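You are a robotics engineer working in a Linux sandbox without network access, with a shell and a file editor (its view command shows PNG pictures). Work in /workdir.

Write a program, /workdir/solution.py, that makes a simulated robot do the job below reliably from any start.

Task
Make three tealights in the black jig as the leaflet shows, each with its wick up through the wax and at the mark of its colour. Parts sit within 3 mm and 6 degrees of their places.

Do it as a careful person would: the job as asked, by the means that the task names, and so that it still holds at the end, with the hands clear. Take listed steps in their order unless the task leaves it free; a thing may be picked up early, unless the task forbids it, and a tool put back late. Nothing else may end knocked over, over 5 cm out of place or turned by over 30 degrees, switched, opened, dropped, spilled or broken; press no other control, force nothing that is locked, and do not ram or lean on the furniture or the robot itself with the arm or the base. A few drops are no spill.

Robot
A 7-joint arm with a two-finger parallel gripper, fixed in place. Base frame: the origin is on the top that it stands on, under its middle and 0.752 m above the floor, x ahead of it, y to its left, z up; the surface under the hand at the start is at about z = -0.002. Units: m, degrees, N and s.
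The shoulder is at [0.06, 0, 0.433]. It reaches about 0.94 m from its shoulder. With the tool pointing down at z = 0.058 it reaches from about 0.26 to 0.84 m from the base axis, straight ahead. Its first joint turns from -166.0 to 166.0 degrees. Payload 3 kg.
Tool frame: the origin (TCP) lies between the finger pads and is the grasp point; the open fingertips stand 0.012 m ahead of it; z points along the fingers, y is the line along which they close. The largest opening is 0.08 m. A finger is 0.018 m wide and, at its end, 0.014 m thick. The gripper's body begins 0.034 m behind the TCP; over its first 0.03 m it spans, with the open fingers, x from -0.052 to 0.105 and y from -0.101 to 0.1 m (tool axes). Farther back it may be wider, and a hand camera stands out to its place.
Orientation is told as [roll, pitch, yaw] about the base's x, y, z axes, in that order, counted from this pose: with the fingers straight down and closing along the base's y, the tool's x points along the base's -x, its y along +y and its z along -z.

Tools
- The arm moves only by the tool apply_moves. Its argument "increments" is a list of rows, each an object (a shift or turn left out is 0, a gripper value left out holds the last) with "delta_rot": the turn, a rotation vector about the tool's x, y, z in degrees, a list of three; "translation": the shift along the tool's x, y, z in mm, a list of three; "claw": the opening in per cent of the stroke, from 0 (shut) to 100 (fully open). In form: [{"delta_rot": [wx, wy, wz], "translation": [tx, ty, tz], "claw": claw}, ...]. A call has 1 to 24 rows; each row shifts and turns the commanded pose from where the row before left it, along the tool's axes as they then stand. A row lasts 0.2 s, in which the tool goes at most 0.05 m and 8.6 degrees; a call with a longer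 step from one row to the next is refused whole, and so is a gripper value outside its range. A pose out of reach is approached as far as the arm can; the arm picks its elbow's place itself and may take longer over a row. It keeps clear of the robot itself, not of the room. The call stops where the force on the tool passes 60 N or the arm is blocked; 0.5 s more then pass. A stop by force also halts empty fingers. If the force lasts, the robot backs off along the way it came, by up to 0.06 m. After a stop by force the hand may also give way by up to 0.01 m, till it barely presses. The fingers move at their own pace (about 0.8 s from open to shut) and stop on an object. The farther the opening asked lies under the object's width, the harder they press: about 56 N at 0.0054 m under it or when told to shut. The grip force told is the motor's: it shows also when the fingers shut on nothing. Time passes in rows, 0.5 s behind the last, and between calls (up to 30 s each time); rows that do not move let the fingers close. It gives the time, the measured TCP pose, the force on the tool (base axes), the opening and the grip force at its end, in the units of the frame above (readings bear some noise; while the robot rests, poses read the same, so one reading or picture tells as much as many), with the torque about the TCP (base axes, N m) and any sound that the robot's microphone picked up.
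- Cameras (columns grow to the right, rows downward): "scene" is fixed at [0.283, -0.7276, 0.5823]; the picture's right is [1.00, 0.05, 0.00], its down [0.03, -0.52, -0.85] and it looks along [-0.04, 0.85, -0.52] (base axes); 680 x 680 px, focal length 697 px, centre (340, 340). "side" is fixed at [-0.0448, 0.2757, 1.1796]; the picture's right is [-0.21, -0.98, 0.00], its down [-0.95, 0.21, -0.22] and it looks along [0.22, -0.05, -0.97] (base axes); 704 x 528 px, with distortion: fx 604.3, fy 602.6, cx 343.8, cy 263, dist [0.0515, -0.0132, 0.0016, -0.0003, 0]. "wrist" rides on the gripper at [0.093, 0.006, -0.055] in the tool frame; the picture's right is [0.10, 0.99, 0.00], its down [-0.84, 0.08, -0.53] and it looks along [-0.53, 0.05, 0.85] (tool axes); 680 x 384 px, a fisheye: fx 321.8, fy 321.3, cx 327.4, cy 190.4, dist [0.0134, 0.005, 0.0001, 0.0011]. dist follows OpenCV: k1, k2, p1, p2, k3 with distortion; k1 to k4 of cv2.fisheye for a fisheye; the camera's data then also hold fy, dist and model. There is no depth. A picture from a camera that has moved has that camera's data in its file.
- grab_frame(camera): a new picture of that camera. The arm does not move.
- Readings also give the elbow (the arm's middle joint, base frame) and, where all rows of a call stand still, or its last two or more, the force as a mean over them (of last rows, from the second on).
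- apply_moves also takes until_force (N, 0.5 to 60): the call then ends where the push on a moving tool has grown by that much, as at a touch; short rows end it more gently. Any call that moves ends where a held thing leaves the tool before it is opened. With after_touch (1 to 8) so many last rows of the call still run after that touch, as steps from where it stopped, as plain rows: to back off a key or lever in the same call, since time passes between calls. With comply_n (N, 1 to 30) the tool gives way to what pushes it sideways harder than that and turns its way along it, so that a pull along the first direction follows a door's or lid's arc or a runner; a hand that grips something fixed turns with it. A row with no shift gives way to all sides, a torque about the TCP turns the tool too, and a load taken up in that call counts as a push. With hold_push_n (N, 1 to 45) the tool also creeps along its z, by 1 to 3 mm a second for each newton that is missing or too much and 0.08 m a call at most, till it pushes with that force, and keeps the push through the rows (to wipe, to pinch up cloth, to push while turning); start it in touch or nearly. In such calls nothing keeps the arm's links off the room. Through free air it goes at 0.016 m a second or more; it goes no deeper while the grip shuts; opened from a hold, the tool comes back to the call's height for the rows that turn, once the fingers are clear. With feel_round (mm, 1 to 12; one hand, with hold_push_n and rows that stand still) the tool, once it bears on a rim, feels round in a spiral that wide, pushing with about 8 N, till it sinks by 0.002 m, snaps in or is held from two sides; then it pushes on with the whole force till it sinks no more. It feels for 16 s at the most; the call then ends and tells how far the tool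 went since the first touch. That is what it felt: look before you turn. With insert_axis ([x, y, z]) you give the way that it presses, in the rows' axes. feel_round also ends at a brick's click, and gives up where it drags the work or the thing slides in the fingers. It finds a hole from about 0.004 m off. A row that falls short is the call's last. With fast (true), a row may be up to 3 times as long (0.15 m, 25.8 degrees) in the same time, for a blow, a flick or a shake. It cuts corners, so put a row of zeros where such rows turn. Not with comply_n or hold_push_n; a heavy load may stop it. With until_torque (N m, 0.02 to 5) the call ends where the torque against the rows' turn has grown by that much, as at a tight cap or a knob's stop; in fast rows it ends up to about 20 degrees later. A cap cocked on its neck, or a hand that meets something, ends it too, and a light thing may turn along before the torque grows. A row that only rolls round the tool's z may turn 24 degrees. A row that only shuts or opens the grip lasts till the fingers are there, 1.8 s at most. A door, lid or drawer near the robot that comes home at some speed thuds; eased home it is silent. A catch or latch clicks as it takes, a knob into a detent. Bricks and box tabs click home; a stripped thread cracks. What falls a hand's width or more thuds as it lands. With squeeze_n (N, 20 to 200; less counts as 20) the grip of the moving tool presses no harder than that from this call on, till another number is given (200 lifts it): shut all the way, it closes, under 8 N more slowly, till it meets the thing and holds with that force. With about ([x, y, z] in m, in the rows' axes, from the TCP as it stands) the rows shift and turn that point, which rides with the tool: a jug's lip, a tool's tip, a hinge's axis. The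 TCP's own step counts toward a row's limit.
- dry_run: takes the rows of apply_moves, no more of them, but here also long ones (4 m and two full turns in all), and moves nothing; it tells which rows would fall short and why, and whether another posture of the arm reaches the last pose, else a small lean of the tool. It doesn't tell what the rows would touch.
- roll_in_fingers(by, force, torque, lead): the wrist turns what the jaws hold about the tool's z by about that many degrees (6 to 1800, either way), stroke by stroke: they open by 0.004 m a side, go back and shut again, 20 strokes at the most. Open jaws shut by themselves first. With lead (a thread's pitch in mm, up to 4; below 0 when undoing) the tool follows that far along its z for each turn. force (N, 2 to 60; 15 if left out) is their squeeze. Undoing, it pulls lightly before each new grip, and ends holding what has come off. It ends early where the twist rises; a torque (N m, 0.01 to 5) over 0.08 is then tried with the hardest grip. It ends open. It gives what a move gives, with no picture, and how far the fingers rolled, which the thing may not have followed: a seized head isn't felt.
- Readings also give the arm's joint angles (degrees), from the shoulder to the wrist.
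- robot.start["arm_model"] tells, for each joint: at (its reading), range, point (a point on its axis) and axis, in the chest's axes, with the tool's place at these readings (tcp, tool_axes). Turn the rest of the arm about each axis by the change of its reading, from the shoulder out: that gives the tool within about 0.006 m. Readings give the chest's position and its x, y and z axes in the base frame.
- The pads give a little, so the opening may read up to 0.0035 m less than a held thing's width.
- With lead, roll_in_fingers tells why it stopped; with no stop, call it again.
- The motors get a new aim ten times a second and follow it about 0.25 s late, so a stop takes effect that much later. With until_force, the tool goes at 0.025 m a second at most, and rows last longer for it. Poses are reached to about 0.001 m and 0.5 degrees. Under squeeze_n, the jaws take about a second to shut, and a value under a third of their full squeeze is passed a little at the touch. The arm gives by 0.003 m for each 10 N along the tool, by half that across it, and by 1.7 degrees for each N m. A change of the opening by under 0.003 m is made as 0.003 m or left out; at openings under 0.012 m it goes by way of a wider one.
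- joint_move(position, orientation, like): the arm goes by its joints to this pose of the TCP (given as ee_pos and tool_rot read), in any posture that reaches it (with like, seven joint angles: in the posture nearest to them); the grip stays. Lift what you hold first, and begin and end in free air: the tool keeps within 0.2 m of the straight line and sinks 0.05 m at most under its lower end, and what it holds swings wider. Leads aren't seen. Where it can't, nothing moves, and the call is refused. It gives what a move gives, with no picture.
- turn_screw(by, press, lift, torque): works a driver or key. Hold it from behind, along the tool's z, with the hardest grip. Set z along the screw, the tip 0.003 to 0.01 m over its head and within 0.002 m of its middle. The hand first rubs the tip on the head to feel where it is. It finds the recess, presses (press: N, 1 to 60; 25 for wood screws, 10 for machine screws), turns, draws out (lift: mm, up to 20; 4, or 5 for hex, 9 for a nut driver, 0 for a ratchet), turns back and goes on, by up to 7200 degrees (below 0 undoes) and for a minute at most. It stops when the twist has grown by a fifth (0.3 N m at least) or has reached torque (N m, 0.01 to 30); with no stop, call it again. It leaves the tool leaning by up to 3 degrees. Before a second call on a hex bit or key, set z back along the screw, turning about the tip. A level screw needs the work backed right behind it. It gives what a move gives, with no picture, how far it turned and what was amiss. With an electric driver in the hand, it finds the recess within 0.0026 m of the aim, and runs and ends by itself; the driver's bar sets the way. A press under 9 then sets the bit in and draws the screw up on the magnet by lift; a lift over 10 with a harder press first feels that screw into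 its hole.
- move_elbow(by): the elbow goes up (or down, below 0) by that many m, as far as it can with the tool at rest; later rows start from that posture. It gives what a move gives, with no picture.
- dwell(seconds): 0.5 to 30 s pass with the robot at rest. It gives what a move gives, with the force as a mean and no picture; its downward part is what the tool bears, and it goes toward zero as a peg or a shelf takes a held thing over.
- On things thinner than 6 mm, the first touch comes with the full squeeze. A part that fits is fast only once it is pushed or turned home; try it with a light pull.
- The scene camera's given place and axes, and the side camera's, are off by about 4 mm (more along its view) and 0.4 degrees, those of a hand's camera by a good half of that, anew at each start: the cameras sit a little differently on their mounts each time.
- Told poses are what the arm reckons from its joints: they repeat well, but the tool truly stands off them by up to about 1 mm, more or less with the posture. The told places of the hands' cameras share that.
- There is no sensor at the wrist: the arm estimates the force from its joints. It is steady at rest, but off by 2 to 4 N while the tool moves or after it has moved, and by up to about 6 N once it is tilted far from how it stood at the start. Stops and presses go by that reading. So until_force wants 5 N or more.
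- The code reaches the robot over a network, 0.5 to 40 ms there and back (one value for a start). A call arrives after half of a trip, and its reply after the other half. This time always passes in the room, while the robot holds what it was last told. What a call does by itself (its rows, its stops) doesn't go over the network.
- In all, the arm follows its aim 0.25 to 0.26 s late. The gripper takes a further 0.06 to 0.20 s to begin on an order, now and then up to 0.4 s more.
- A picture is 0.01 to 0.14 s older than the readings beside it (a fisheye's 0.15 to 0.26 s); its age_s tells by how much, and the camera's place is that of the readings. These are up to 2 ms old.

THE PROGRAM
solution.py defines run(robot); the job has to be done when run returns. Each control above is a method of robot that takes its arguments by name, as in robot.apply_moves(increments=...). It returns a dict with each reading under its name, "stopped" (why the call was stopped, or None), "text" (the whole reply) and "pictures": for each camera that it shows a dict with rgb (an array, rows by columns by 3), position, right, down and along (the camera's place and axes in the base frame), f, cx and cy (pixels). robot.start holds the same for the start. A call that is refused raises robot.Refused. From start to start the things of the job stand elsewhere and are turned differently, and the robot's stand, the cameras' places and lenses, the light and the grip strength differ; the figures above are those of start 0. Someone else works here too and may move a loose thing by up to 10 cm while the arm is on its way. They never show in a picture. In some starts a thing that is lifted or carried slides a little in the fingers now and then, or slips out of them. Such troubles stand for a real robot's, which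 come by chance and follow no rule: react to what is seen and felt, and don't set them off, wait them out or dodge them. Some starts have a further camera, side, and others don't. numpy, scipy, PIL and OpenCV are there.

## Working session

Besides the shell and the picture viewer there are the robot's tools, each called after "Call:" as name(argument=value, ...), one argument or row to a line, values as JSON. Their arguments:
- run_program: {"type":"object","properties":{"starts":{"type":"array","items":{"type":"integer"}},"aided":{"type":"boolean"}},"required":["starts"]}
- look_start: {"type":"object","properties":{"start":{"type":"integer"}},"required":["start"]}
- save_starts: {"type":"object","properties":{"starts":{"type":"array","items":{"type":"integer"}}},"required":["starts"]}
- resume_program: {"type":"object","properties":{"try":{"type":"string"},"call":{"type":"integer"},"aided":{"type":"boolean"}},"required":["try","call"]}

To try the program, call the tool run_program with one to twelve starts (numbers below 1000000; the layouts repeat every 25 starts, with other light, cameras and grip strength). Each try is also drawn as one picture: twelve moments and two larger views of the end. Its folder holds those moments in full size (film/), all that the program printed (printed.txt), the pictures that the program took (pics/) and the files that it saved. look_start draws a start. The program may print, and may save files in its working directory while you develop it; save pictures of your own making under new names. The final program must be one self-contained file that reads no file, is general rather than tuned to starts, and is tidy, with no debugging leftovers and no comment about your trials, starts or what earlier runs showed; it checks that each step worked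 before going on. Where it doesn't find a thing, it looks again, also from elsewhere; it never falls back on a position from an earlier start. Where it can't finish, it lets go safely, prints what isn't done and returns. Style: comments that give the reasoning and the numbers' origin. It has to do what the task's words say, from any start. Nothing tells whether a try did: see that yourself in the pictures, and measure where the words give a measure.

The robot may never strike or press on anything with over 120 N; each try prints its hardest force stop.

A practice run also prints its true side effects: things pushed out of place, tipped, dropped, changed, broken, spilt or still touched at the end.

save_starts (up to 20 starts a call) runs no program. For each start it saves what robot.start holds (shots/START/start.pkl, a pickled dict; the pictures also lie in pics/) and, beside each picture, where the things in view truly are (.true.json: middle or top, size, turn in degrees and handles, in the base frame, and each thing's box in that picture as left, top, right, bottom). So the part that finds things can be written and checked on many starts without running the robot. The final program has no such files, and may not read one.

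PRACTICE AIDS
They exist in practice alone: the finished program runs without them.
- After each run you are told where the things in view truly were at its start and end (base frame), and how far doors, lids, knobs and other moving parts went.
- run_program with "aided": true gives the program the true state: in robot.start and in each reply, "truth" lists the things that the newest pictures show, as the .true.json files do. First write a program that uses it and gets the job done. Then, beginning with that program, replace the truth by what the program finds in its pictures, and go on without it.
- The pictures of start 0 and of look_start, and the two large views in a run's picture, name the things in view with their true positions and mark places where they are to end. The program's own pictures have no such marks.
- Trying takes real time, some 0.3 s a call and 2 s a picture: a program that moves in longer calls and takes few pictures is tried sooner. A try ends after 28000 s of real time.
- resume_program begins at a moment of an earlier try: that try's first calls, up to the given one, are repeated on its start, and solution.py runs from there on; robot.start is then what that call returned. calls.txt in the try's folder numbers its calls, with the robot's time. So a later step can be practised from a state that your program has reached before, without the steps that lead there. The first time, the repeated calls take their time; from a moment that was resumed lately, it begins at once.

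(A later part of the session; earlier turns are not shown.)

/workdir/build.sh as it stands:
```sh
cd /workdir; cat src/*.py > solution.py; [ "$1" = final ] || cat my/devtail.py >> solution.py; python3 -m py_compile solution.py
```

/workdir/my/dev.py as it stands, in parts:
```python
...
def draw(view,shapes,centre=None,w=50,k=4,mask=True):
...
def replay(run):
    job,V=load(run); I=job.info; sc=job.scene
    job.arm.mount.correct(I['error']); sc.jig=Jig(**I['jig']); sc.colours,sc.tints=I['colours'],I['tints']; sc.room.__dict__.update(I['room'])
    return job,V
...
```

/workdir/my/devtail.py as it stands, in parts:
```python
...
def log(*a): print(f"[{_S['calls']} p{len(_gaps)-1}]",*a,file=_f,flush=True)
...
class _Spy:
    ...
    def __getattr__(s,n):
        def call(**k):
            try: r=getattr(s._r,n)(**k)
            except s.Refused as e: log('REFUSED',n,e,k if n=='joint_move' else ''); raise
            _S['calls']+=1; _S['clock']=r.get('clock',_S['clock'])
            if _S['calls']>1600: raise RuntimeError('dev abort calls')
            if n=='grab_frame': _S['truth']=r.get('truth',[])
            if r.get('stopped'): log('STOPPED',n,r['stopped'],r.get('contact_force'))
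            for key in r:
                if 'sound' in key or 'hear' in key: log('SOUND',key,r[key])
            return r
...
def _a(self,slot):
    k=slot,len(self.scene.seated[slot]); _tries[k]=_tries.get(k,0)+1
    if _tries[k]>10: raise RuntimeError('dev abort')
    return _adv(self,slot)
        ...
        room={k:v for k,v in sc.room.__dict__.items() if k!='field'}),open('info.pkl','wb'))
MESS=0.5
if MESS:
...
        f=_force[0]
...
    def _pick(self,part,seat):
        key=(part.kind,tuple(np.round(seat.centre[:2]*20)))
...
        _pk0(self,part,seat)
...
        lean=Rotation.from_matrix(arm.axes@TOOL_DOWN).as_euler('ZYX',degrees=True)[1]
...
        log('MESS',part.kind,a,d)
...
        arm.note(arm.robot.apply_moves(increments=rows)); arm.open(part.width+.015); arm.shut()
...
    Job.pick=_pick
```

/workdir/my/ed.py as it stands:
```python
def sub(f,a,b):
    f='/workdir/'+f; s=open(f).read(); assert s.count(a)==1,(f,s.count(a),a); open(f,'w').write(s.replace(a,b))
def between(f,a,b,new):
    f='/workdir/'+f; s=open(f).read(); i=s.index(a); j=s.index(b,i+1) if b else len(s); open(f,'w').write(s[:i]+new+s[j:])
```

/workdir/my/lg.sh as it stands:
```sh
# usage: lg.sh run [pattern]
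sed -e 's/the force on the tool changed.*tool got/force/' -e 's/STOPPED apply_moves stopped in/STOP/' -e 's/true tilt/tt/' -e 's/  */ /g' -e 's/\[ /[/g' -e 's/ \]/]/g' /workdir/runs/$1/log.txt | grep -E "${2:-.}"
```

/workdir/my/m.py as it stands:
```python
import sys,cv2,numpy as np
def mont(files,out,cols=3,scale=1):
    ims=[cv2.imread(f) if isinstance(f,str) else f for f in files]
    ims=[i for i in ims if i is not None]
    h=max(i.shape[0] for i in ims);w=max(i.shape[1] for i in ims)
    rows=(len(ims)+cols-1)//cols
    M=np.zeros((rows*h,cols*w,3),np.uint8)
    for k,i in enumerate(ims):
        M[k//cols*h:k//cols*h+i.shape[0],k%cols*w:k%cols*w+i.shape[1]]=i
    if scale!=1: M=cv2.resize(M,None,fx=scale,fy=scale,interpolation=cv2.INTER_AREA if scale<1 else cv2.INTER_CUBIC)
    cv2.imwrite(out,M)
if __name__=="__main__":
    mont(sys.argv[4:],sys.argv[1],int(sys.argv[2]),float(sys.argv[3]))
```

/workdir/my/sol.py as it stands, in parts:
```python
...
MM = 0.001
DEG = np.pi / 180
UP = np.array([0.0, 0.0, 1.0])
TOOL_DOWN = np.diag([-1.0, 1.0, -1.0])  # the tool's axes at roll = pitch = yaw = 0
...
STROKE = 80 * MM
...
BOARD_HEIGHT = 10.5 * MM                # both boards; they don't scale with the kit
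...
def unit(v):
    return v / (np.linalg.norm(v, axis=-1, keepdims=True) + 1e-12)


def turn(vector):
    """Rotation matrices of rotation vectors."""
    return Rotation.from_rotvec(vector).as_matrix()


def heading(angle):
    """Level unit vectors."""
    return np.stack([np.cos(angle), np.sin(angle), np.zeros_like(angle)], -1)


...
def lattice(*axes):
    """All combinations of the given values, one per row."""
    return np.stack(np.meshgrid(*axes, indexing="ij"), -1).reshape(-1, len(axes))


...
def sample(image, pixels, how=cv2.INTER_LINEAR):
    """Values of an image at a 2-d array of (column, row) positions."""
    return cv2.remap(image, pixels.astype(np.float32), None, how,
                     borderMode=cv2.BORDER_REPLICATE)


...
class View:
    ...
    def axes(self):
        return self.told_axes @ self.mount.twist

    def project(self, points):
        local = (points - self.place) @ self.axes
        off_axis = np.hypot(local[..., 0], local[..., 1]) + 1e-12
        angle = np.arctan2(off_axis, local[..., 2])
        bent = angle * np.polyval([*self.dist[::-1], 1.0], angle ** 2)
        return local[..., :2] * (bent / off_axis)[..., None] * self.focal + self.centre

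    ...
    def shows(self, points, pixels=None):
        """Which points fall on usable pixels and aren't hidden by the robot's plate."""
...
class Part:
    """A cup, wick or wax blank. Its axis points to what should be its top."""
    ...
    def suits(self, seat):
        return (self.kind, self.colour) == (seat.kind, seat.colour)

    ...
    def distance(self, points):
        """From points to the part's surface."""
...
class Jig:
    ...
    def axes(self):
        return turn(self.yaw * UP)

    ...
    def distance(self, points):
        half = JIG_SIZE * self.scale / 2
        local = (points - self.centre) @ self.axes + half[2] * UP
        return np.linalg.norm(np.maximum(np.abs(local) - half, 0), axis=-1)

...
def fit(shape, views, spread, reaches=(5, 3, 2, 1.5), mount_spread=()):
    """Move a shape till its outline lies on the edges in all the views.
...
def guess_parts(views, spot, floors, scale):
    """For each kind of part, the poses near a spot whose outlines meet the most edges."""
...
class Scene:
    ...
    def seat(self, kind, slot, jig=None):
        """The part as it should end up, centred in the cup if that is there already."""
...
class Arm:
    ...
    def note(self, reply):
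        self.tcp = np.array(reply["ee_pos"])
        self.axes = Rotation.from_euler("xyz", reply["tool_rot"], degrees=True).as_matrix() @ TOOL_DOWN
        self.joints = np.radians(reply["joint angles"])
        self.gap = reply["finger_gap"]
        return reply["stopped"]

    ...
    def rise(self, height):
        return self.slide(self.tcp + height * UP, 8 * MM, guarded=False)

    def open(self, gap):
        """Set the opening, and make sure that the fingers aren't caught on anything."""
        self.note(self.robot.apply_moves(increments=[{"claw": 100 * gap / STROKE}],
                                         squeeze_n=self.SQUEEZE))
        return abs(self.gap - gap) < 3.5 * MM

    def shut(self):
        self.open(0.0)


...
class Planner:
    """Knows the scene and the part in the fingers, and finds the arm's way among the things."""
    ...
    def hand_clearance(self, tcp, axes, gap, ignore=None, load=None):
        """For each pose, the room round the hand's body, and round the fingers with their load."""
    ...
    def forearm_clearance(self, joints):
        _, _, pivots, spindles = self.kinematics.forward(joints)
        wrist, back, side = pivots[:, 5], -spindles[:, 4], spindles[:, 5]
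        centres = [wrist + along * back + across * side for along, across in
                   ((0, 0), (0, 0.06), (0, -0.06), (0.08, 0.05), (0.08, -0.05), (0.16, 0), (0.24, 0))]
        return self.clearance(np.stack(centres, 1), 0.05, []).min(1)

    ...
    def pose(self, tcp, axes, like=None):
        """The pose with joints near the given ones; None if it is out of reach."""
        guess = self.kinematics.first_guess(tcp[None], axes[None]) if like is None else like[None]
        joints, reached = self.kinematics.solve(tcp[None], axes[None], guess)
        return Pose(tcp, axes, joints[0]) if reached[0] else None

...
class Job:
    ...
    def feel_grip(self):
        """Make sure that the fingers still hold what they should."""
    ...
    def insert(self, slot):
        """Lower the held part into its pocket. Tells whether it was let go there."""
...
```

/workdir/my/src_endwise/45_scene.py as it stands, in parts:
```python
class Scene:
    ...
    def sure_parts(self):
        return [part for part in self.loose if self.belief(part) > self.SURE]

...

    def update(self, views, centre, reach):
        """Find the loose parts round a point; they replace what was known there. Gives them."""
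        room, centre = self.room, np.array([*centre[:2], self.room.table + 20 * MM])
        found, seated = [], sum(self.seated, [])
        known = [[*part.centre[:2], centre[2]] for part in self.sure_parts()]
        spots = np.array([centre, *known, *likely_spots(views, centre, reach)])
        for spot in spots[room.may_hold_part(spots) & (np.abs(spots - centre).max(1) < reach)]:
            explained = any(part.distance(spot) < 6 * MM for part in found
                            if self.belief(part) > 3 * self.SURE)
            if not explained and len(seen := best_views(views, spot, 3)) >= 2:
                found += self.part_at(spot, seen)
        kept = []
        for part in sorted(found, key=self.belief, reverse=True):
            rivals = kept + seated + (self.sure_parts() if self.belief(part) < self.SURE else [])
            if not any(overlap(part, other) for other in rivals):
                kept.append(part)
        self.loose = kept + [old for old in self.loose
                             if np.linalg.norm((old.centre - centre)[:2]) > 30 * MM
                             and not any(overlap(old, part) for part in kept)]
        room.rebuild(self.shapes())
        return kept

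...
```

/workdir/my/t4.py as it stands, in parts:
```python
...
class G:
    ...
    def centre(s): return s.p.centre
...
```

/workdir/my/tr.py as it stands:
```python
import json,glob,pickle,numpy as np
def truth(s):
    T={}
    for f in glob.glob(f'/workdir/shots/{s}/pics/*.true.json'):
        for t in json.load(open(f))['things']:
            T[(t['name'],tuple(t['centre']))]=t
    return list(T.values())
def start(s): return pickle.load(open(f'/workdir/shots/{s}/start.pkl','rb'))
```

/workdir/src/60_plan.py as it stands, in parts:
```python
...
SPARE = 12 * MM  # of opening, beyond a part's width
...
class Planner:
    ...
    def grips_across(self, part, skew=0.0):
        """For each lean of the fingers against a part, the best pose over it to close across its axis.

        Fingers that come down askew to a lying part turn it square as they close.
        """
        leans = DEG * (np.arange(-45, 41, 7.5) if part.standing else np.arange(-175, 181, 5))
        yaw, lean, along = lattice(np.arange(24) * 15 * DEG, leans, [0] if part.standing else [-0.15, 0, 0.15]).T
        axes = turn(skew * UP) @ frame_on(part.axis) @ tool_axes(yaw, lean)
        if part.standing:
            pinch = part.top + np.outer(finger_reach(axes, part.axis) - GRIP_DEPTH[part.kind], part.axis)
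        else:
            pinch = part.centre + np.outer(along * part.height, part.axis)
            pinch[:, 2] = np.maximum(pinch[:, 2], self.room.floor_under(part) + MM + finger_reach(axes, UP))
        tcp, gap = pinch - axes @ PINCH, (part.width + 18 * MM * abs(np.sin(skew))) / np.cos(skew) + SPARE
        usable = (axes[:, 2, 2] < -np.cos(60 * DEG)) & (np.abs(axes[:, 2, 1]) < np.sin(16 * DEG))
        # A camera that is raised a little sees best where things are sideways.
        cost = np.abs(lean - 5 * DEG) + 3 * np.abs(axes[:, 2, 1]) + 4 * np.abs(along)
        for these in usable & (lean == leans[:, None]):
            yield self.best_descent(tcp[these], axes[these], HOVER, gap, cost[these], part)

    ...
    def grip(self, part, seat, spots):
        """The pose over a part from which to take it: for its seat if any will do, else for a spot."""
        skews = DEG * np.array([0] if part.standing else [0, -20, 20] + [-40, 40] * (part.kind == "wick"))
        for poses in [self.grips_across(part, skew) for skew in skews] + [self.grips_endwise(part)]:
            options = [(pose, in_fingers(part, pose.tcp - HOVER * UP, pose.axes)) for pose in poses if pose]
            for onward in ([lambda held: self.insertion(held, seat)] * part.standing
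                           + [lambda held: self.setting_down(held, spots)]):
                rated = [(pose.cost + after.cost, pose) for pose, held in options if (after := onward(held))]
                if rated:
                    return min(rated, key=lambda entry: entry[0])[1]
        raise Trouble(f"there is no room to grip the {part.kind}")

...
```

```bash
cd /workdir && python3 - <<'E'
import sys; sys.path.insert(0,'my')
from ed import *
between('my/devtail.py','MESS=0.5',None,'''MESS=0.5
if MESS:
    _rng=np.random.default_rng(); _pk0=Job.pick; _done=Counter()
    _ga=Planner.grips_across; _force=[None,0]
    def _g(self,part,skew=0.):
        f=_force[0]
        if part.standing or f is None or (f=='S' and abs(skew)>(30 if part.kind=='wick' else 10)*DEG): yield from _ga(self,part,skew)
    Planner.grips_across=_g
    def _pick(self,part,seat):
        key=(part.kind,tuple(np.round(seat.centre[:2]*20)))
        _force[0]=None
        if not part.standing and _done[key]<9:
            _done[key]=9; _force[0]='ES'[_force[1]%2]; _force[1]+=1; log('FORCE',_force[0])
        _pk0(self,part,seat)
        _done[key]+=1
        if _done[key]>(3 if part.kind=='wick' else 1): return
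        if _rng.random()>MESS*(2 if part.kind=='wick' else .7): return
        arm=self.arm; d=_rng.normal(0,10,2)
        lean=Rotation.from_matrix(arm.axes@TOOL_DOWN).as_euler('ZYX',degrees=True)[1]
        arm.rise(.03)
        for a in (70,60,50,40,30,0):
            a=max(0,a-max(lean,0)); ax=arm.axes@turn(np.array([0,a*DEG,0])); q=self.planner.pose(arm.tcp,ax,arm.joints)
            if q and self.planner.hand_clearance(arm.tcp[None],ax[None],.06).min()>.02 and self.planner.forearm_clearance(q.joints[None])[0]>.02: break
        log('MESS',part.kind,a,d)
        rows=[{'delta_rot':[0,a/10,0]}]*10+[{'translation':[0,d[1],0],'claw':100*(arm.gap+.012)/STROKE}]*3
        arm.note(arm.robot.apply_moves(increments=rows)); arm.open(part.width+.015); arm.shut()
        arm.note(arm.robot.apply_moves(increments=[{'delta_rot':[0,-a/10,0]}]*10)); self.feel_grip()
    Job.pick=_pick
''')
sub('my/devtail.py',"if _tries[k]>8:","if _tries[k]>10:")
sub('my/devtail.py',"_S['calls']>1300","_S['calls']>1600")
E
sh build.sh
```

```text
(no output)
```

Call:
run_program(
  starts=[5,8,23],
  aided=true,
)

```text
start 5: the program ran to its end; ended at 1417 s after 969 calls; force stops 0; side effects: none; picture: runs/020_start5/film.png
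truly, at the start (base frame, m): wicking jig middle [0.325, 0.226, 0.01], turned 154.0 degrees; steel candle cup middle [0.106, 0.547, 0.009], turned -35.0 degrees; waxed wick middle [0.159, 0.479, 0.028], turned 35.0 degrees; red wax blank middle [0.226, 0.053, 0.019], turned -116.0 degrees; steel candle cup middle [0.389, 0.635, 0.02], turned -93.0 degrees; waxed wick middle [0.32, 0.534, 0.028], turned -82.0 degrees; yellow wax blank middle [0.27, -0.08, 0.019], turned 48.0 degrees; steel candle cup middle [0.403, 0.008, 0.02], turned -66.0 degrees; waxed wick middle [0.391, 0.475, 0.028], turned -127.0 degrees; green wax blank middle [0.249, 0.67, 0.019], turned -141.0 degrees; yellow t-shirt middle [0.558, 0.356, 0.043], its own corners (two of the hem, then the upper outer ends) [[0.457, 0.39, -0.001], [0.49, 0.375, -0.001], [0.465, 0.308, 0.028], [0.465, 0.322, 0.002]], the middle of its top edge [0.618, 0.34, 0.076], 12% lying open; cup and wick board middle [0.273, 0.577, 0.003], turned -90.0 degrees
truly, at the end (base frame, m): wicking jig middle [0.325, 0.226, 0.01], turned 154.0 degrees; steel candle cup middle [0.262, 0.249, 0.023], turned 78.0 degrees; waxed wick middle [0.382, 0.19, 0.032], turned 97.0 degrees; red wax blank middle [0.381, 0.19, 0.024], turned -165.0 degrees; steel candle cup middle [0.322, 0.22, 0.023], turned 126.0 degrees; waxed wick middle [0.263, 0.248, 0.032], turned -30.0 degrees; yellow wax blank middle [0.323, 0.22, 0.024], turned 90.0 degrees; steel candle cup middle [0.382, 0.19, 0.023], turned 113.0 degrees; waxed wick middle [0.323, 0.22, 0.032], turned 98.0 degrees; green wax blank middle [0.262, 0.248, 0.024], turned 68.0 degrees; yellow t-shirt middle [0.558, 0.356, 0.043], its own corners (two of the hem, then the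 upper outer ends) [[0.457, 0.39, -0.001], [0.49, 0.375, -0.001], [0.465, 0.308, 0.028], [0.465, 0.322, 0.002]], the middle of its top edge [0.618, 0.34, 0.076], 12% lying open; tealight leaflet middle [0.585, 0.001, 0.13], turned -85.0 degrees; wax blank board middle [0.287, -0.015, 0.003], turned -85.0 degrees
Pocket 1: the cup slipped out of the fingers.
Pocket 2: the cup slipped out of the fingers.
Pocket 2: there is no room to grip the cup.
Pocket 1: the wick slipped out of the fingers.
Pocket 2: the wick slipped out of the fingers.
Pocket 2: the fingers met something on their way to the wick.
All three tealights are made.

start 8: the program ran to its end; ended at 1508 s after 1035 calls; force stops 0; side effects: none; picture: runs/020_start8/film.png
truly, at the start (base frame, m): wicking jig middle [0.363, -0.002, 0.004], turned -56.0 degrees; steel candle cup middle [0.582, 0.332, 0.015], turned 42.0 degrees; waxed wick middle [0.455, 0.248, 0.023], turned -110.0 degrees; red wax blank middle [0.274, -0.119, 0.013], turned -70.0 degrees; steel candle cup middle [0.728, 0.235, 0.015], turned -31.0 degrees; waxed wick middle [0.551, 0.252, 0.023], turned -154.0 degrees; yellow wax blank middle [0.566, 0.169, 0.013], turned -104.0 degrees; steel candle cup middle [0.267, -0.193, 0.015], turned -129.0 degrees; waxed wick middle [0.572, 0.209, 0.023], turned -39.0 degrees; green wax blank middle [0.183, -0.223, 0.013], turned 56.0 degrees; yellow t-shirt middle [0.64, -0.143, 0.037], its own corners (two of the hem, then the upper outer ends) [[0.589, -0.05, -0.007], [0.602, -0.083, -0.007], [0.539, -0.114, 0.022], [0.549, -0.104, -0.005]], the middle of its top edge [0.672, -0.196, 0.07], 12% lying open; cup and wick board middle [0.561, 0.218, -0.003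], turned -131.0 degrees; mould half middle [0.837, 0.131, 0.045], turned -59.0 degrees
truly, at the end (base frame, m): wicking jig middle [0.417, -0.005, 0.004], turned -55.0 degrees; steel candle cup middle [0.383, 0.06, 0.019], turned 86.0 degrees; waxed wick middle [0.382, 0.06, 0.029], turned 80.0 degrees; red wax blank middle [0.382, 0.06, 0.02], turned -16.0 degrees; steel candle cup middle [0.465, -0.06, 0.019], turned 149.0 degrees; waxed wick middle [0.465, -0.06, 0.029], turned -7.0 degrees; yellow wax blank middle [0.423, 0.0, 0.02], turned 54.0 degrees; steel candle cup middle [0.423, 0.0, 0.019], turned -68.0 degrees; waxed wick middle [0.423, 0.0, 0.029], turned 66.0 degrees; green wax blank middle [0.465, -0.06, 0.02], turned 123.0 degrees; yellow t-shirt middle [0.64, -0.143, 0.037], its own corners (two of the hem, then the upper outer ends) [[0.589, -0.05, -0.007], [0.602, -0.083, -0.007], [0.539, -0.114, 0.022], [0.549, -0.104, -0.005]], the middle of its top edge [0.672, -0.196, 0.07], 12% lying open; cup and wick board middle [0.561, 0.218, -0.003], turned -131.0 degrees
Pocket 1: the cup has been moved.
Pocket 1: the cup slipped out of the fingers.
Pocket 2: the cup slipped out of the fingers.
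Pocket 1: the wick slipped out of the fingers.
Pocket 2: the wick slipped out of the fingers.
Pocket 2: the wick slipped out of the fingers.
Pocket 3: the wick can't be reached.
Pocket 1: the wax slipped out of the fingers.
Pocket 2: the wax slipped out of the fingers.
Pocket 2: the fingers missed the wax.
Pocket 3: the wax slipped out of the fingers.
All three tealights are made.

start 23: the program ran to its end; ended at 1171 s after 790 calls; force stops 0; side effects: none; picture: runs/020_start23/film.png
truly, at the start (base frame, m): wicking jig middle [0.322, -0.108, 0.009], turned 118.0 degrees; steel candle cup middle [0.174, -0.249, 0.019], turned 8.0 degrees; waxed wick middle [0.32, 0.173, 0.027], turned -84.0 degrees; red wax blank middle [0.552, 0.204, 0.018], turned 165.0 degrees; steel candle cup middle [0.028, -0.331, 0.019], turned 96.0 degrees; waxed wick middle [0.431, 0.176, 0.027], turned 175.0 degrees; yellow wax blank middle [0.438, 0.27, 0.018], turned -91.0 degrees; steel candle cup middle [0.573, 0.151, 0.019], turned -152.0 degrees; waxed wick middle [0.548, -0.01, 0.016], turned -24.0 degrees; green wax blank middle [0.059, -0.215, 0.018], turned -110.0 degrees; yellow t-shirt middle [0.527, -0.232, 0.043], its own corners (two of the hem, then the upper outer ends) [[0.48, -0.137, -0.001], [0.492, -0.171, -0.001], [0.427, -0.199, 0.028], [0.437, -0.189, 0.001]], the middle of its top edge [0.557, -0.287, 0.076], 12% lying open; cup and wick board middle [0.461, 0.146, 0.003], turned -129.0 degrees
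truly, at the end (base frame, m): wicking jig middle [0.322, -0.108, 0.009], turned 118.0 degrees; steel candle cup middle [0.315, -0.112, 0.023], turned 68.0 degrees; waxed wick middle [0.315, -0.112, 0.032], turned -128.0 degrees; red wax blank middle [0.346, -0.17, 0.024], turned 76.0 degrees; steel candle cup middle [0.284, -0.053, 0.023], turned 172.0 degrees; waxed wick middle [0.346, -0.169, 0.032], turned -78.0 degrees; yellow wax blank middle [0.315, -0.111, 0.024], turned 45.0 degrees; steel candle cup middle [0.346, -0.17, 0.023], turned -152.0 degrees; waxed wick middle [0.285, -0.054, 0.032], turned 51.0 degrees; green wax blank middle [0.285, -0.053, 0.024], turned -32.0 degrees; yellow t-shirt middle [0.527, -0.232, 0.043], its own corners (two of the hem, then the upper outer ends) [[0.48, -0.137, -0.001], [0.492, -0.171, -0.001], [0.427, -0.199, 0.028], [0.437, -0.189, 0.001]], the middle of its top edge [0.557, -0.287, 0.076], 12% lying open
Pocket 2: the cup slipped out of the fingers.
Pocket 1: the wick slipped out of the fingers.
Pocket 2: the wick slipped out of the fingers.
Pocket 2: the wick slipped out of the fingers.
Pocket 2: the wick slipped out of the fingers.
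Pocket 3: the wick slipped out of the fingers.
Pocket 2: the wax slipped out of the fingers.
All three tealights are made.
```

```bash
cd /workdir && for r in 020_start5 020_start8 020_start23; do echo $r; sh my/lg.sh $r 'FORCE|TROUBLE|grip .*tilt [1-9][0-9]|stage|REFUSED|cpu|gap' | grep -v slipped | awk '/ gap /{if(!f)next} {f=($0~/tilt/); print}' | cut -c1-150; done
```

```text
020_start5
[203 p77] FORCE E
[203 p77] TROUBLE there is no room to grip the cup
[209 p80] grip cup [426.7 613.7 14.8] tilt 18.1 m0.72 ev76 ERR [0.7 -0.3 0.8] tt 19
[215 p81] gap 36.6 37.175266561311616 [0.1 -0.2 -0.1]
[245 p91] FORCE S
[245 p91] grip cup [-19.7 585. 8.6] tilt 179.6 m0.77 ev72 ERR [0.3 1. -0.4] tt 180
[253 p92] gap 36.6 37.175266561311616 [0.1 -0.1 0.8]
[255 p93] stage pose [122.2 350.6 66.4] [-90. -30. 0.] [84. 33. -3. 138. -4. 39. -184.] cost 13.41
[276 p99] grip cup [128.9 343.9 16.3] tilt 89.6 m0.66 ev50 ERR [-0.1 -0.1 0.3] tt 90
[282 p100] gap 36.7 37.175266561311616 [0.4 -0.7 -0.6]
[284 p101] stage pose [122. 355.3 63.4] [-90. -30. 0.] [84. 33. -2. 137. -4. 39. -184.] cost 2.07
[306 p107] grip cup [122.6 349.8 9.1] tilt 179.7 m0.78 ev73 ERR [0.6 0.8 0.1] tt 180
[312 p108] gap 36.6 37.175266561311616 [0.1 1.3 0.3]
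[314 p109] stage pose [361.4 -188.2 69.1] [150. -25. 0.] [-31. 30. -1. 142. -1. 32. -181.] cost 14.09
[314 p109] stage pose [122.7 353.9 60.4] [88.6 54.9 0.6] [84. 46. -2. 117. -3. 72. -3.] cost 2.96
[334 p115] grip cup [122.8 348.5 9.2] tilt 179.9 m0.78 ev74 ERR [0.8 0.5 0.2] tt 180
[340 p116] gap 36.6 37.175266561311616 [-0.1 0.4 -0.3]
[342 p117] stage pose [117.9 354.8 66.7] [180. -30. 0.] [34. 37. 34. 149. 29. 15. -145.] cost 14.05
[364 p123] grip cup [112.8 354.2 16.3] tilt 89.9 m0.64 ev47 ERR [-0.2 0.2 0.3] tt 90
[372 p124] gap 36.7 37.175266561311616 [0.4 0.1 1.8]
[374 p125] stage pose [122.6 357.7 59.1] [-90. -25. 0.] [84. 33. -3. 140. -4. 32. -184.] cost 0.69
[395 p131] grip cup [122.4 354.3 9.3] tilt 179.4 m0.74 ev69 
[402 p132] gap 36.7 37.175266561311616 [0.6 0.1 -0.]
[404 p133] stage pose [122.2 350.1 66.8] [-90. -30. 0.] [84. 32. -3. 138. -4. 39. -184.] cost 13.45
[426 p139] grip cup [129.5 345.1 16.3] tilt 89.5 m0.69 ev54 ERR [0.5 0.1 0.3] tt 90
[432 p140] gap 36.6 37.175266561311616 [0.4 0.6 0.8]
[434 p141] stage pose [122.4 354.9 59.9] [-90. -20. 0.] [84. 31. -3. 144. -4. 24. -185.] cost 1.15
[457 p147] grip cup [122.1 348. 8.6] tilt 179.8 m0.78 ev74 ERR [0.1 1. -0.4] tt 180
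[463 p148] gap 36.7 37.175266561311616 [-0.3 0.7 0.2]
[465 p149] stage pose [369.4 -188.8 67.4] [30. -30. 0.] [-97. 51. 43. 158. 7. -17. -102.] cost 13.79
[501 p155] grip cup [375.8 -182.7 16.2] tilt 89.2 m0.64 ev47 ERR [-0.2 0.3 0.2] tt 90
[507 p156] gap 36.7 37.175266561311616 [-0.8 -0.4 0.6]
[509 p157] stage pose [122.2 355. 60.1] [-90. -30. 0.] [84. 34. -2. 137. -4. 39. -184.] cost 3.02
[584 p179] FORCE E
[584 p179] grip wick [157.1 470.9 12.6] tilt 99.2 m0.84 ev56 ERR [0.1 0.9 -0.4] tt 99
[590 p180] gap 0.2 2.4783511040874413 [-0.4 -0. 0.9]
[592 p181] stage pose [122.4 355.1 67.1] [-150. 0. 0.] [80. 30. -0. 156. -0. -6. -130.] cost 12.57
[610 p187] grip wick [114.6 370.6 2.4] tilt 98.5 m0.80 ev52 ERR [0.6 0.6 0.4] tt 99
[616 p188] gap 1.2 2.4783511040874413 [-0.4 0.2 0.3]
[618 p189] stage pose [313.3 275.9 89.4] [-120. -45. 0.] [54. 37. -3. 124. -5. 63. -185.] cost 0.22
[696 p211] FORCE S
[696 p211] grip wick [312.7 528.6 12.8] tilt 99.2 m0.84 ev56 ERR [-0.3 0.6 -0.2] tt 99
[702 p212] TROUBLE the fingers met something on their way to the wick
[746 p226] FORCE E
[746 p226] grip wick [313.6 528.5 13.2] tilt 98.1 m0.78 ev52 ERR [0.6 0.5 0.2] tt 99
[753 p227] gap 0.2 2.4783511040874413 [-0. 0.4 1.]
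[755 p228] stage pose [76.9 484.8 63.5] [90. 20. 0.] [89. 40. -0. 120. -1. 40. -1.] cost 12.71
[775 p234] grip wick [95.7 479.3 2.1] tilt 98.1 m0.73 ev49 ERR [0.7 1.3 0.1] tt 99
[781 p235] gap 1.2 2.4783511040874413 [-0.4 0.6 0.3]
[783 p236] stage pose [307.2 275.9 85.6] [90. 75. -0.] [74. 54. -11. 108. -19. 90. -15.] cost 0.31
[969 p293] cpu 242.84797247499998
020_start8
[166 p76] TROUBLE the cup has been moved
[372 p141] FORCE E
[372 p141] grip wick [449.5 238.7 8.5] tilt 98.6 m0.85 ev62 ERR [0.5 -1.3 1.5] tt 99
[379 p142] gap 0.0 2.7045596188971888 [-0.5 0.3 -0.3]
[381 p143] stage pose [364.2 295.8 58.5] [60. 25. 0.] [50. 37. -3. 129. -6. 39. -8.] cost 12.71
[406 p149] grip wick [343.6 301.4 -4.4] tilt 99.7 m0.60 ev52 ERR [0.6 -0.6 -0.4] tt 99
[418 p150] gap 1.4 2.7045596188971888 [0.6 0.8 0.3]
[420 p151] stage pose [383.2 8.6 87.3] [180. -40. 0.] [1. 31. 0. 138. 1. 51. -179.] cost 0.84
[515 p178] FORCE S
[515 p178] grip wick [557. 243.4 7.5] tilt 99.0 m0.80 ev59 ERR [0. 0.4 0.5] tt 99
[521 p179] gap 1.4 2.7045596188971888 [0.9 0.7 1.6]
[523 p180] stage pose [387.9 8.4 90.2] [180. -40. 0.] [1. 31. 0. 137. 1. 52. -179.] cost 0.06
[630 p218] FORCE E
[630 p218] grip wick [585.7 250.8 8.2] tilt 98.4 m0.86 ev62 ERR [-0.3 -0.2 1.2] tt 99
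[637 p219] gap 0.0 2.7045596188971888 [-0.5 -0.5 0.1]
[639 p220] stage pose [238.9 312. 61.1] [0. 0. 0.] [60. 32. -0. 155. -0. -7. 60.] cost 12.63
[664 p226] grip wick [238.8 330.9 -3.4] tilt 98.1 m0.73 ev55 ERR [0.8 -0.1 0.6] tt 99
[664 p226] TROUBLE the wick can't be reached
[671 p229] grip wick [237.9 330.5 -3.4] tilt 99.4 m0.76 ev54 ERR [-0.1 -0.5 0.6] tt 99
[683 p230] gap 1.4 2.7045596188971888 [0.1 0.2 -0.1]
[685 p231] stage pose [374.4 1.4 86.2] [-90. 70. 0.] [-66. 47. 32. 142. 40. 51. 15.] cost 2.31
[828 p276] FORCE S
[828 p276] grip yellow wax [569.4 167.7 22.2] tilt 90.2 m0.79 ev87 ERR [0.4 -0.3 1.2] tt 90
[834 p277] gap 40.599999999999994 37.44774856934569 [-0.3 0.9 0.2]
[836 p277] TROUBLE the fingers missed the wax
[844 p280] grip yellow wax [570.9 166.8 22.4] tilt 90.3 m0.78 ev82 ERR [-0.1 -0.2 1.4] tt 90
[852 p281] gap 36.7 37.44774856934569 [-0.4 0.1 -0.1]
[888 p291] stage pose [291.2 192.9 55.2] [-150. -25. 0.] [35. 30. 3. 151. 5. 24. -176.] cost 1.42
[1035 p337] cpu 320.143672631
020_start23
[237 p82] FORCE E
[237 p82] grip wick [425.7 163.8 10.9] tilt 98.8 m0.51 ev43 ERR [-0.3 -3.2 -1.1] tt 99
[244 p83] gap 0.0 2.4550395045277993 [-0.5 -0.9 0.7]
[246 p84] stage pose [245.8 -238.7 65.] [-30. 15. 0.] [-42. 27. -8. 158. -7. 9. -12.] cost 12.79
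[266 p90] grip wick [250.7 -220.6 2.9] tilt 98.6 m0.63 ev45 ERR [-0.3 -0.6 1.9] tt 99
[274 p91] gap 1.1 2.4550395045277993 [-0.3 0.2 0.3]
[276 p92] stage pose [227.9 -246.6 58.8] [-150. 20. 0.] [-107. 40. 35. 163. 12. -11. 60.] cost 13.43
[302 p98] grip wick [227.5 -246.7 1.7] tilt 98.2 m0.56 ev42 ERR [0.5 0.3 0.7] tt 99
[309 p99] gap 1.1 2.4550395045277993 [0.3 -0.1 -0.3]
[311 p100] stage pose [406.2 -32.2 58.5] [-60. 0. 0.] [-5. 32. 0. 157. 0. -9. 55.] cost 13.04
[337 p106] grip wick [403.4 -28.1 1.3] tilt 98.9 m0.54 ev43 ERR [0.4 0.9 0.3] tt 99
[344 p107] gap 1.1 2.4550395045277993 [0.4 -0.5 0.1]
[346 p108] stage pose [333.5 -57. 84.4] [60. 75. 0.] [38. 46. -19. 136. -31. 67. -12.] cost 0.56
[524 p156] FORCE S
[524 p156] grip wick [567.5 -68.8 2.2] tilt 98.3 m0.63 ev47 ERR [0.5 0.2 1.2] tt 99
[531 p157] gap 0.7 2.4550395045277993 [1. 1.1 2.3]
[533 p158] stage pose [263.9 201.4 60.3] [30. 50. 0.] [36. 38. 4. 136. 6. 56. 4.] cost 13.14
[551 p164] grip wick [260.1 200. 0.8] tilt 100.2 m0.59 ev43 ERR [0.1 1. -0.2] tt 99
[557 p165] gap 1.1 2.4550395045277993 [-0.2 -0.2 0.5]
[559 p166] stage pose [237.1 -223. 60.2] [-60. 25. 0.] [-56. 28. 3. 154. 4. 23. 3.] cost 13.64
[579 p172] grip wick [234.4 -219.4 0.8] tilt 99.5 m0.52 ev41 ERR [-0.6 -0.4 -0.2] tt 99
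[588 p173] gap 2.2 2.4550395045277993 [0.1 0.6 -0.1]
[590 p174] stage pose [332. -60. 82.] [60. 75. 0.] [38. 47. -19. 136. -31. 66. -12.] cost 2.17
[790 p235] cpu 186.885625062
```

```bash
cd /workdir && python3 - <<'E'
import sys; sys.path.insert(0,'my')
from ed import *
sub('src/60_plan.py',"(part.width + 18 * MM * abs(np.sin(skew))) / np.cos(skew) + SPARE","part.width + part.height * abs(np.sin(skew)) + SPARE")
sub('src/60_plan.py','''[0] if part.standing else [0, -20, 20] + [-40, 40] * (part.kind == "wick"))''','''[0, -20, 20, -40, 40] if part.kind == "wick" and not part.standing else [0])''')
sub('src/60_plan.py',"askew to a lying part","askew to a lying wick")
E
cd my; cat > t13.py <<'E'
from dev import *
job,V=replay('020_start5'); sc=job.scene; rows=[]
for N in (99,123,139,155):
    p=[Part(**d) for t,n,d in job.info['rec'] if n==N and t=='grip'][0]
    vs=V[N-2:N+1]
    q=fit(replace(p,axis=-p.axis),vs,[3*MM]*3+[.2]*3)
    print(N,p.axis,p.match,p.evidence,'flipped',q.axis,q.match,q.evidence,[(g.axis.round(1)) for g in guess_parts(vs,np.array([*p.centre[:2],sc.room.table+.02]),[sc.room.table,sc.room.table+BOARD_HEIGHT],p.scale) if g.kind=='cup'], [round(float(unit(v.place-p.centre)@p.axis),2) for v in vs])
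    rows.append(np.hstack([cv2.resize(draw(v,[s],p.centre,55,4,False),(250,250),interpolation=cv2.INTER_AREA) for s in (p,q) for v in vs]))
cv2.imwrite('a.png',np.vstack(rows))
E
python3 t13.py
```

```text
99 [0.008 1.    0.007] 0.6599219019684166 0.050182968971127624 flipped [-0.009 -1.    -0.004] 0.6502396192898571 0.04898552599118711 [array([0., 1., 0.]), array([-0., -1.,  0.]), array([-0.4, -0.4, -0.9])] [-0.43, -0.2, 0.4]
123 [1.    0.005 0.002] 0.6376147128691179 0.04689615327252278 flipped [-1.    -0.006  0.008] 0.648613641124045 0.03974215728664057 [array([1., 0., 0.]), array([-1.,  0.,  0.]), array([0. , 0.9, 0.5])] [0.37, -0.46, 0.07]
139 [0.011 1.    0.008] 0.6903143716276259 0.054292396089803574 flipped [-0.01  -1.    -0.003] 0.6855070475558501 0.053694148690169176 [array([0., 0., 1.]), array([0., 1., 0.]), array([-0., -1.,  0.]), array([-0.4,  0.4, -0.9])] [-0.43, -0.21, 0.4]
155 [0.866 0.499 0.014] 0.6393754796379182 0.04715653436858048 flipped [-0.866 -0.5   -0.007] 0.645649628944599 0.04796893890274038 [array([0., 0., 1.]), array([0.9, 0.4, 0. ]), array([-0.9, -0.4,  0. ]), array([-0. , -0.5, -0.9])] [0.22, -0.54, -0.1]
```

View /workdir/my/a.png

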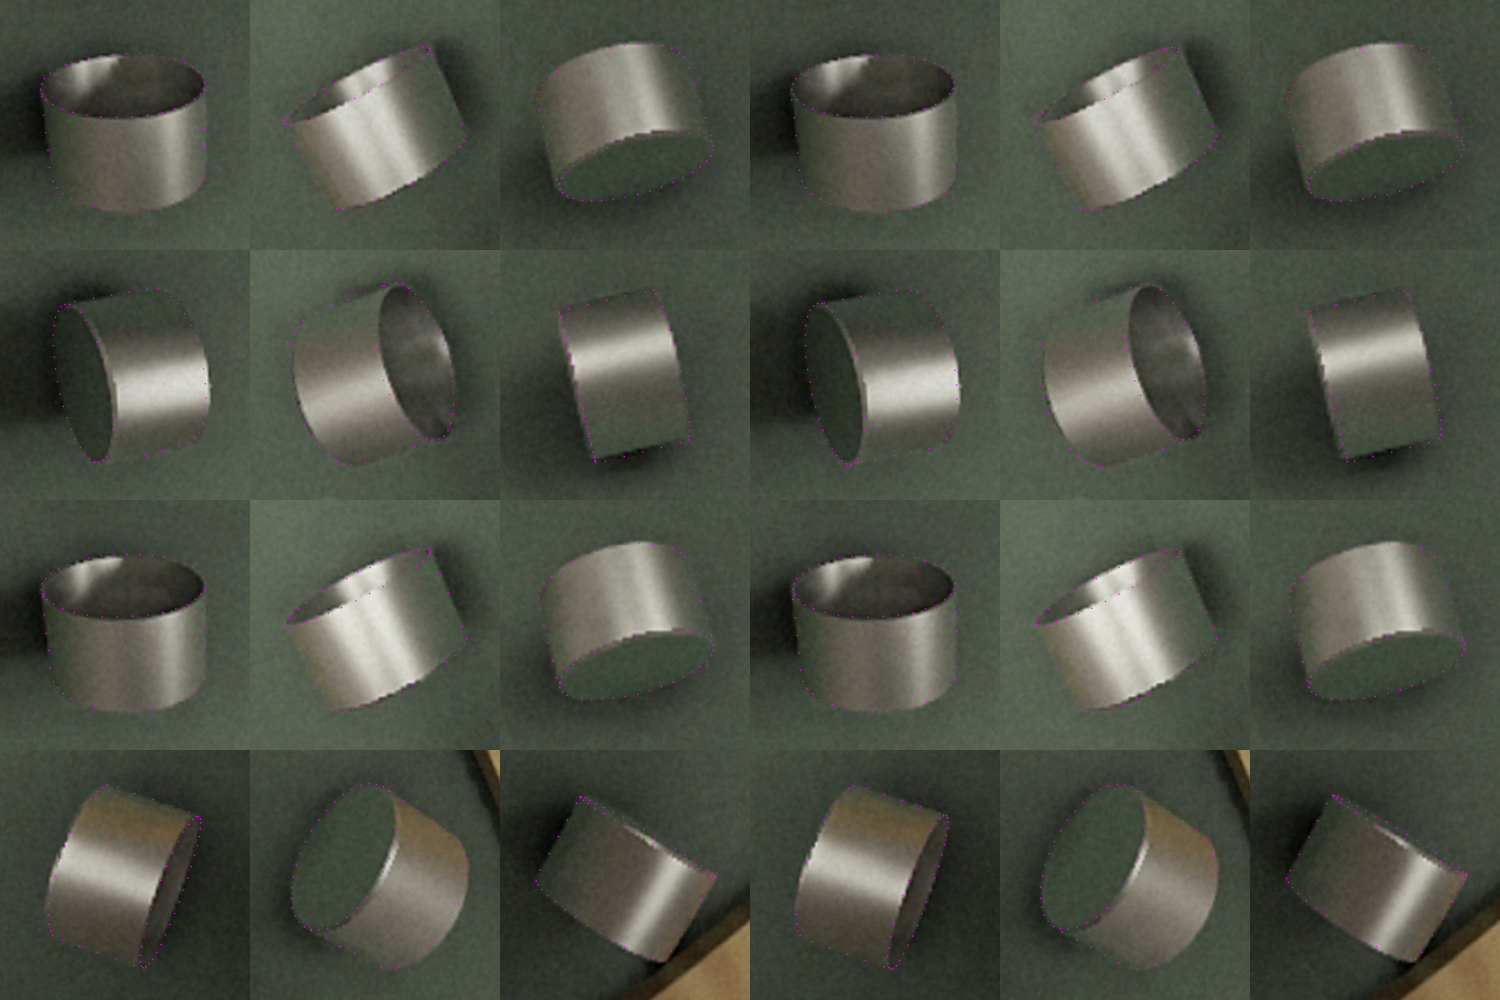

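```bash
cd /workdir && python3 - <<'E'
import sys; sys.path.insert(0,'my')
from ed import *
sub('src/45_scene.py','''                kept.append(part)
        self.loose =''','''                kept.append(self.way_round(part))
        self.loose =''')
sub('src/45_scene.py','''    def update(self, views''','''    def way_round(self, part):
        """A drum on its side looks alike both ways, so it keeps the way that it was laid down in."""
        if part.kind != "wick" and abs(part.axis[2]) < 0.4 and any(
                old.suits(part) and old.distance(part.centre) < 50 * MM and old.axis @ part.axis < -0.7
                for old in self.sure_parts()):
            return replace(part, axis=-part.axis)
        return part

    def update(self, views''')
E
sh build.sh; grep -n "^ *log" src/*.py | wc -l; sh my/lg.sh 020_start8 . | sed -n '/^\[664/,/^\[671/p' | cut -c1-170 | tail -8
```

```text
17
[664 p226] update [239.8 331.8 -1.1] 0.14 [224, 225, 226]
[664 p226] b40 wick [238.8 330.9 -3.4] tilt 98.1 m0.73 ev55 ERR [0.8 -0.1 0.6] tt 99
[664 p226] grip wick [238.8 330.9 -3.4] tilt 98.1 m0.73 ev55 ERR [0.8 -0.1 0.6] tt 99
[664 p226] grip pose [238.8 332.4 52.] [-89.1 -18.1 -0.] [72. 34. -8. 143. -10. 21. -196.] cost 2.73
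[664 p226] TROUBLE the wick can't be reached
[664 p226] == advance wick 2
[671 p229] update [238.8 330.9 -3.4] 0.14 [227, 228, 229]
```

```bash
cd /workdir && sed -i 's/^MESS=0.5/MESS=0/' my/devtail.py && sh build.sh; ls my | tr '\n' ' '; ls shots | tr '\n' ' '; cd my; cat > t15.py <<'E'
from dev import *
ims=[]
for run in sys.argv[1:]:
    job,V=replay(run)
    L=[t for T in job.info['truths'] for t in T if 'leaflet' in t['name']]
    if not L: print(run,'none'); continue
    t=L[0]; c=np.array(t['centre'])
    if not ims: print(t)
    best=None
    for n in range(0,min(len(V),45)):
        if not any('leaflet' in u['name'] for u in job.info['truths'][n]): continue
        v=V[n]
        if v.shows(c+lattice([0],[0],[-.1,0,.1])).all():
            s=unit(c-v.place); sc=np.linalg.norm(s[:2])/np.linalg.norm(c-v.place)*(s@v.axes[:,2])
            if not best or sc>best[0]: best=(sc,v)
    if not best: continue
    v=best[1]; a=heading(np.array(np.radians(t['turn']))) if 'turn' in t else None
    a=heading(np.array(np.radians(t.get('yaw',t.get('turn',0)))))
    if np.cross(c-v.place,a)[2]>0: a=-a
    u,w=np.meshgrid(np.linspace(-.17,.17,400),np.linspace(.14,-.14,330))
    g=c+u[...,None]*a+w[...,None]*UP
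    im=sample(v.rgb,v.project(g))[...,::-1].copy(); cv2.putText(im,run,(2,14),0,.5,(0,0,255)); ims.append(im)
while len(ims)%4: ims.append(ims[0]*0)
cv2.imwrite('a.png',np.vstack([np.hstack(ims[i:i+4]) for i in range(0,len(ims),4)]))
E
python3 t15.py 020_start5 020_start8 020_start23 019_start0 019_start14 017_start15 017_start17 017_start18 017_start22 017_start24 014_start3 014_start4
```

```text
a.png b.png base0.py c.png cam.py checks.txt det.pkl dev.py devtail.py ed.py h1.pkl h2.pkl kin.py lg.sh m.py o1.txt o2.txt rooms.py show.py sol.py src_endwise t1.py t10.py t11.py t12.out t12.py t12a.out t13.py t14.py t15.py t16.py t17.py t18.py t19.py t2.py t20.py t3.py t4.py t5.py t6.py t7.py t8.py t9.py tr.py 0 1 10 11 12 13 14 15 16 17 18 19 2 20 21 22 23 24 25 26 27 28 29 3 30 31 32 33 34 35 36 37 38 39 4 5 6 7 8 9 {'name': 'tealight leaflet', 'centre': [0.585, 0.001, 0.13], 'size': [0.42, 0.193, 0.265], 'yaw': -85.0, 'tilt': 0, 'foot_top_z': [-0.002, 0.263]}
```

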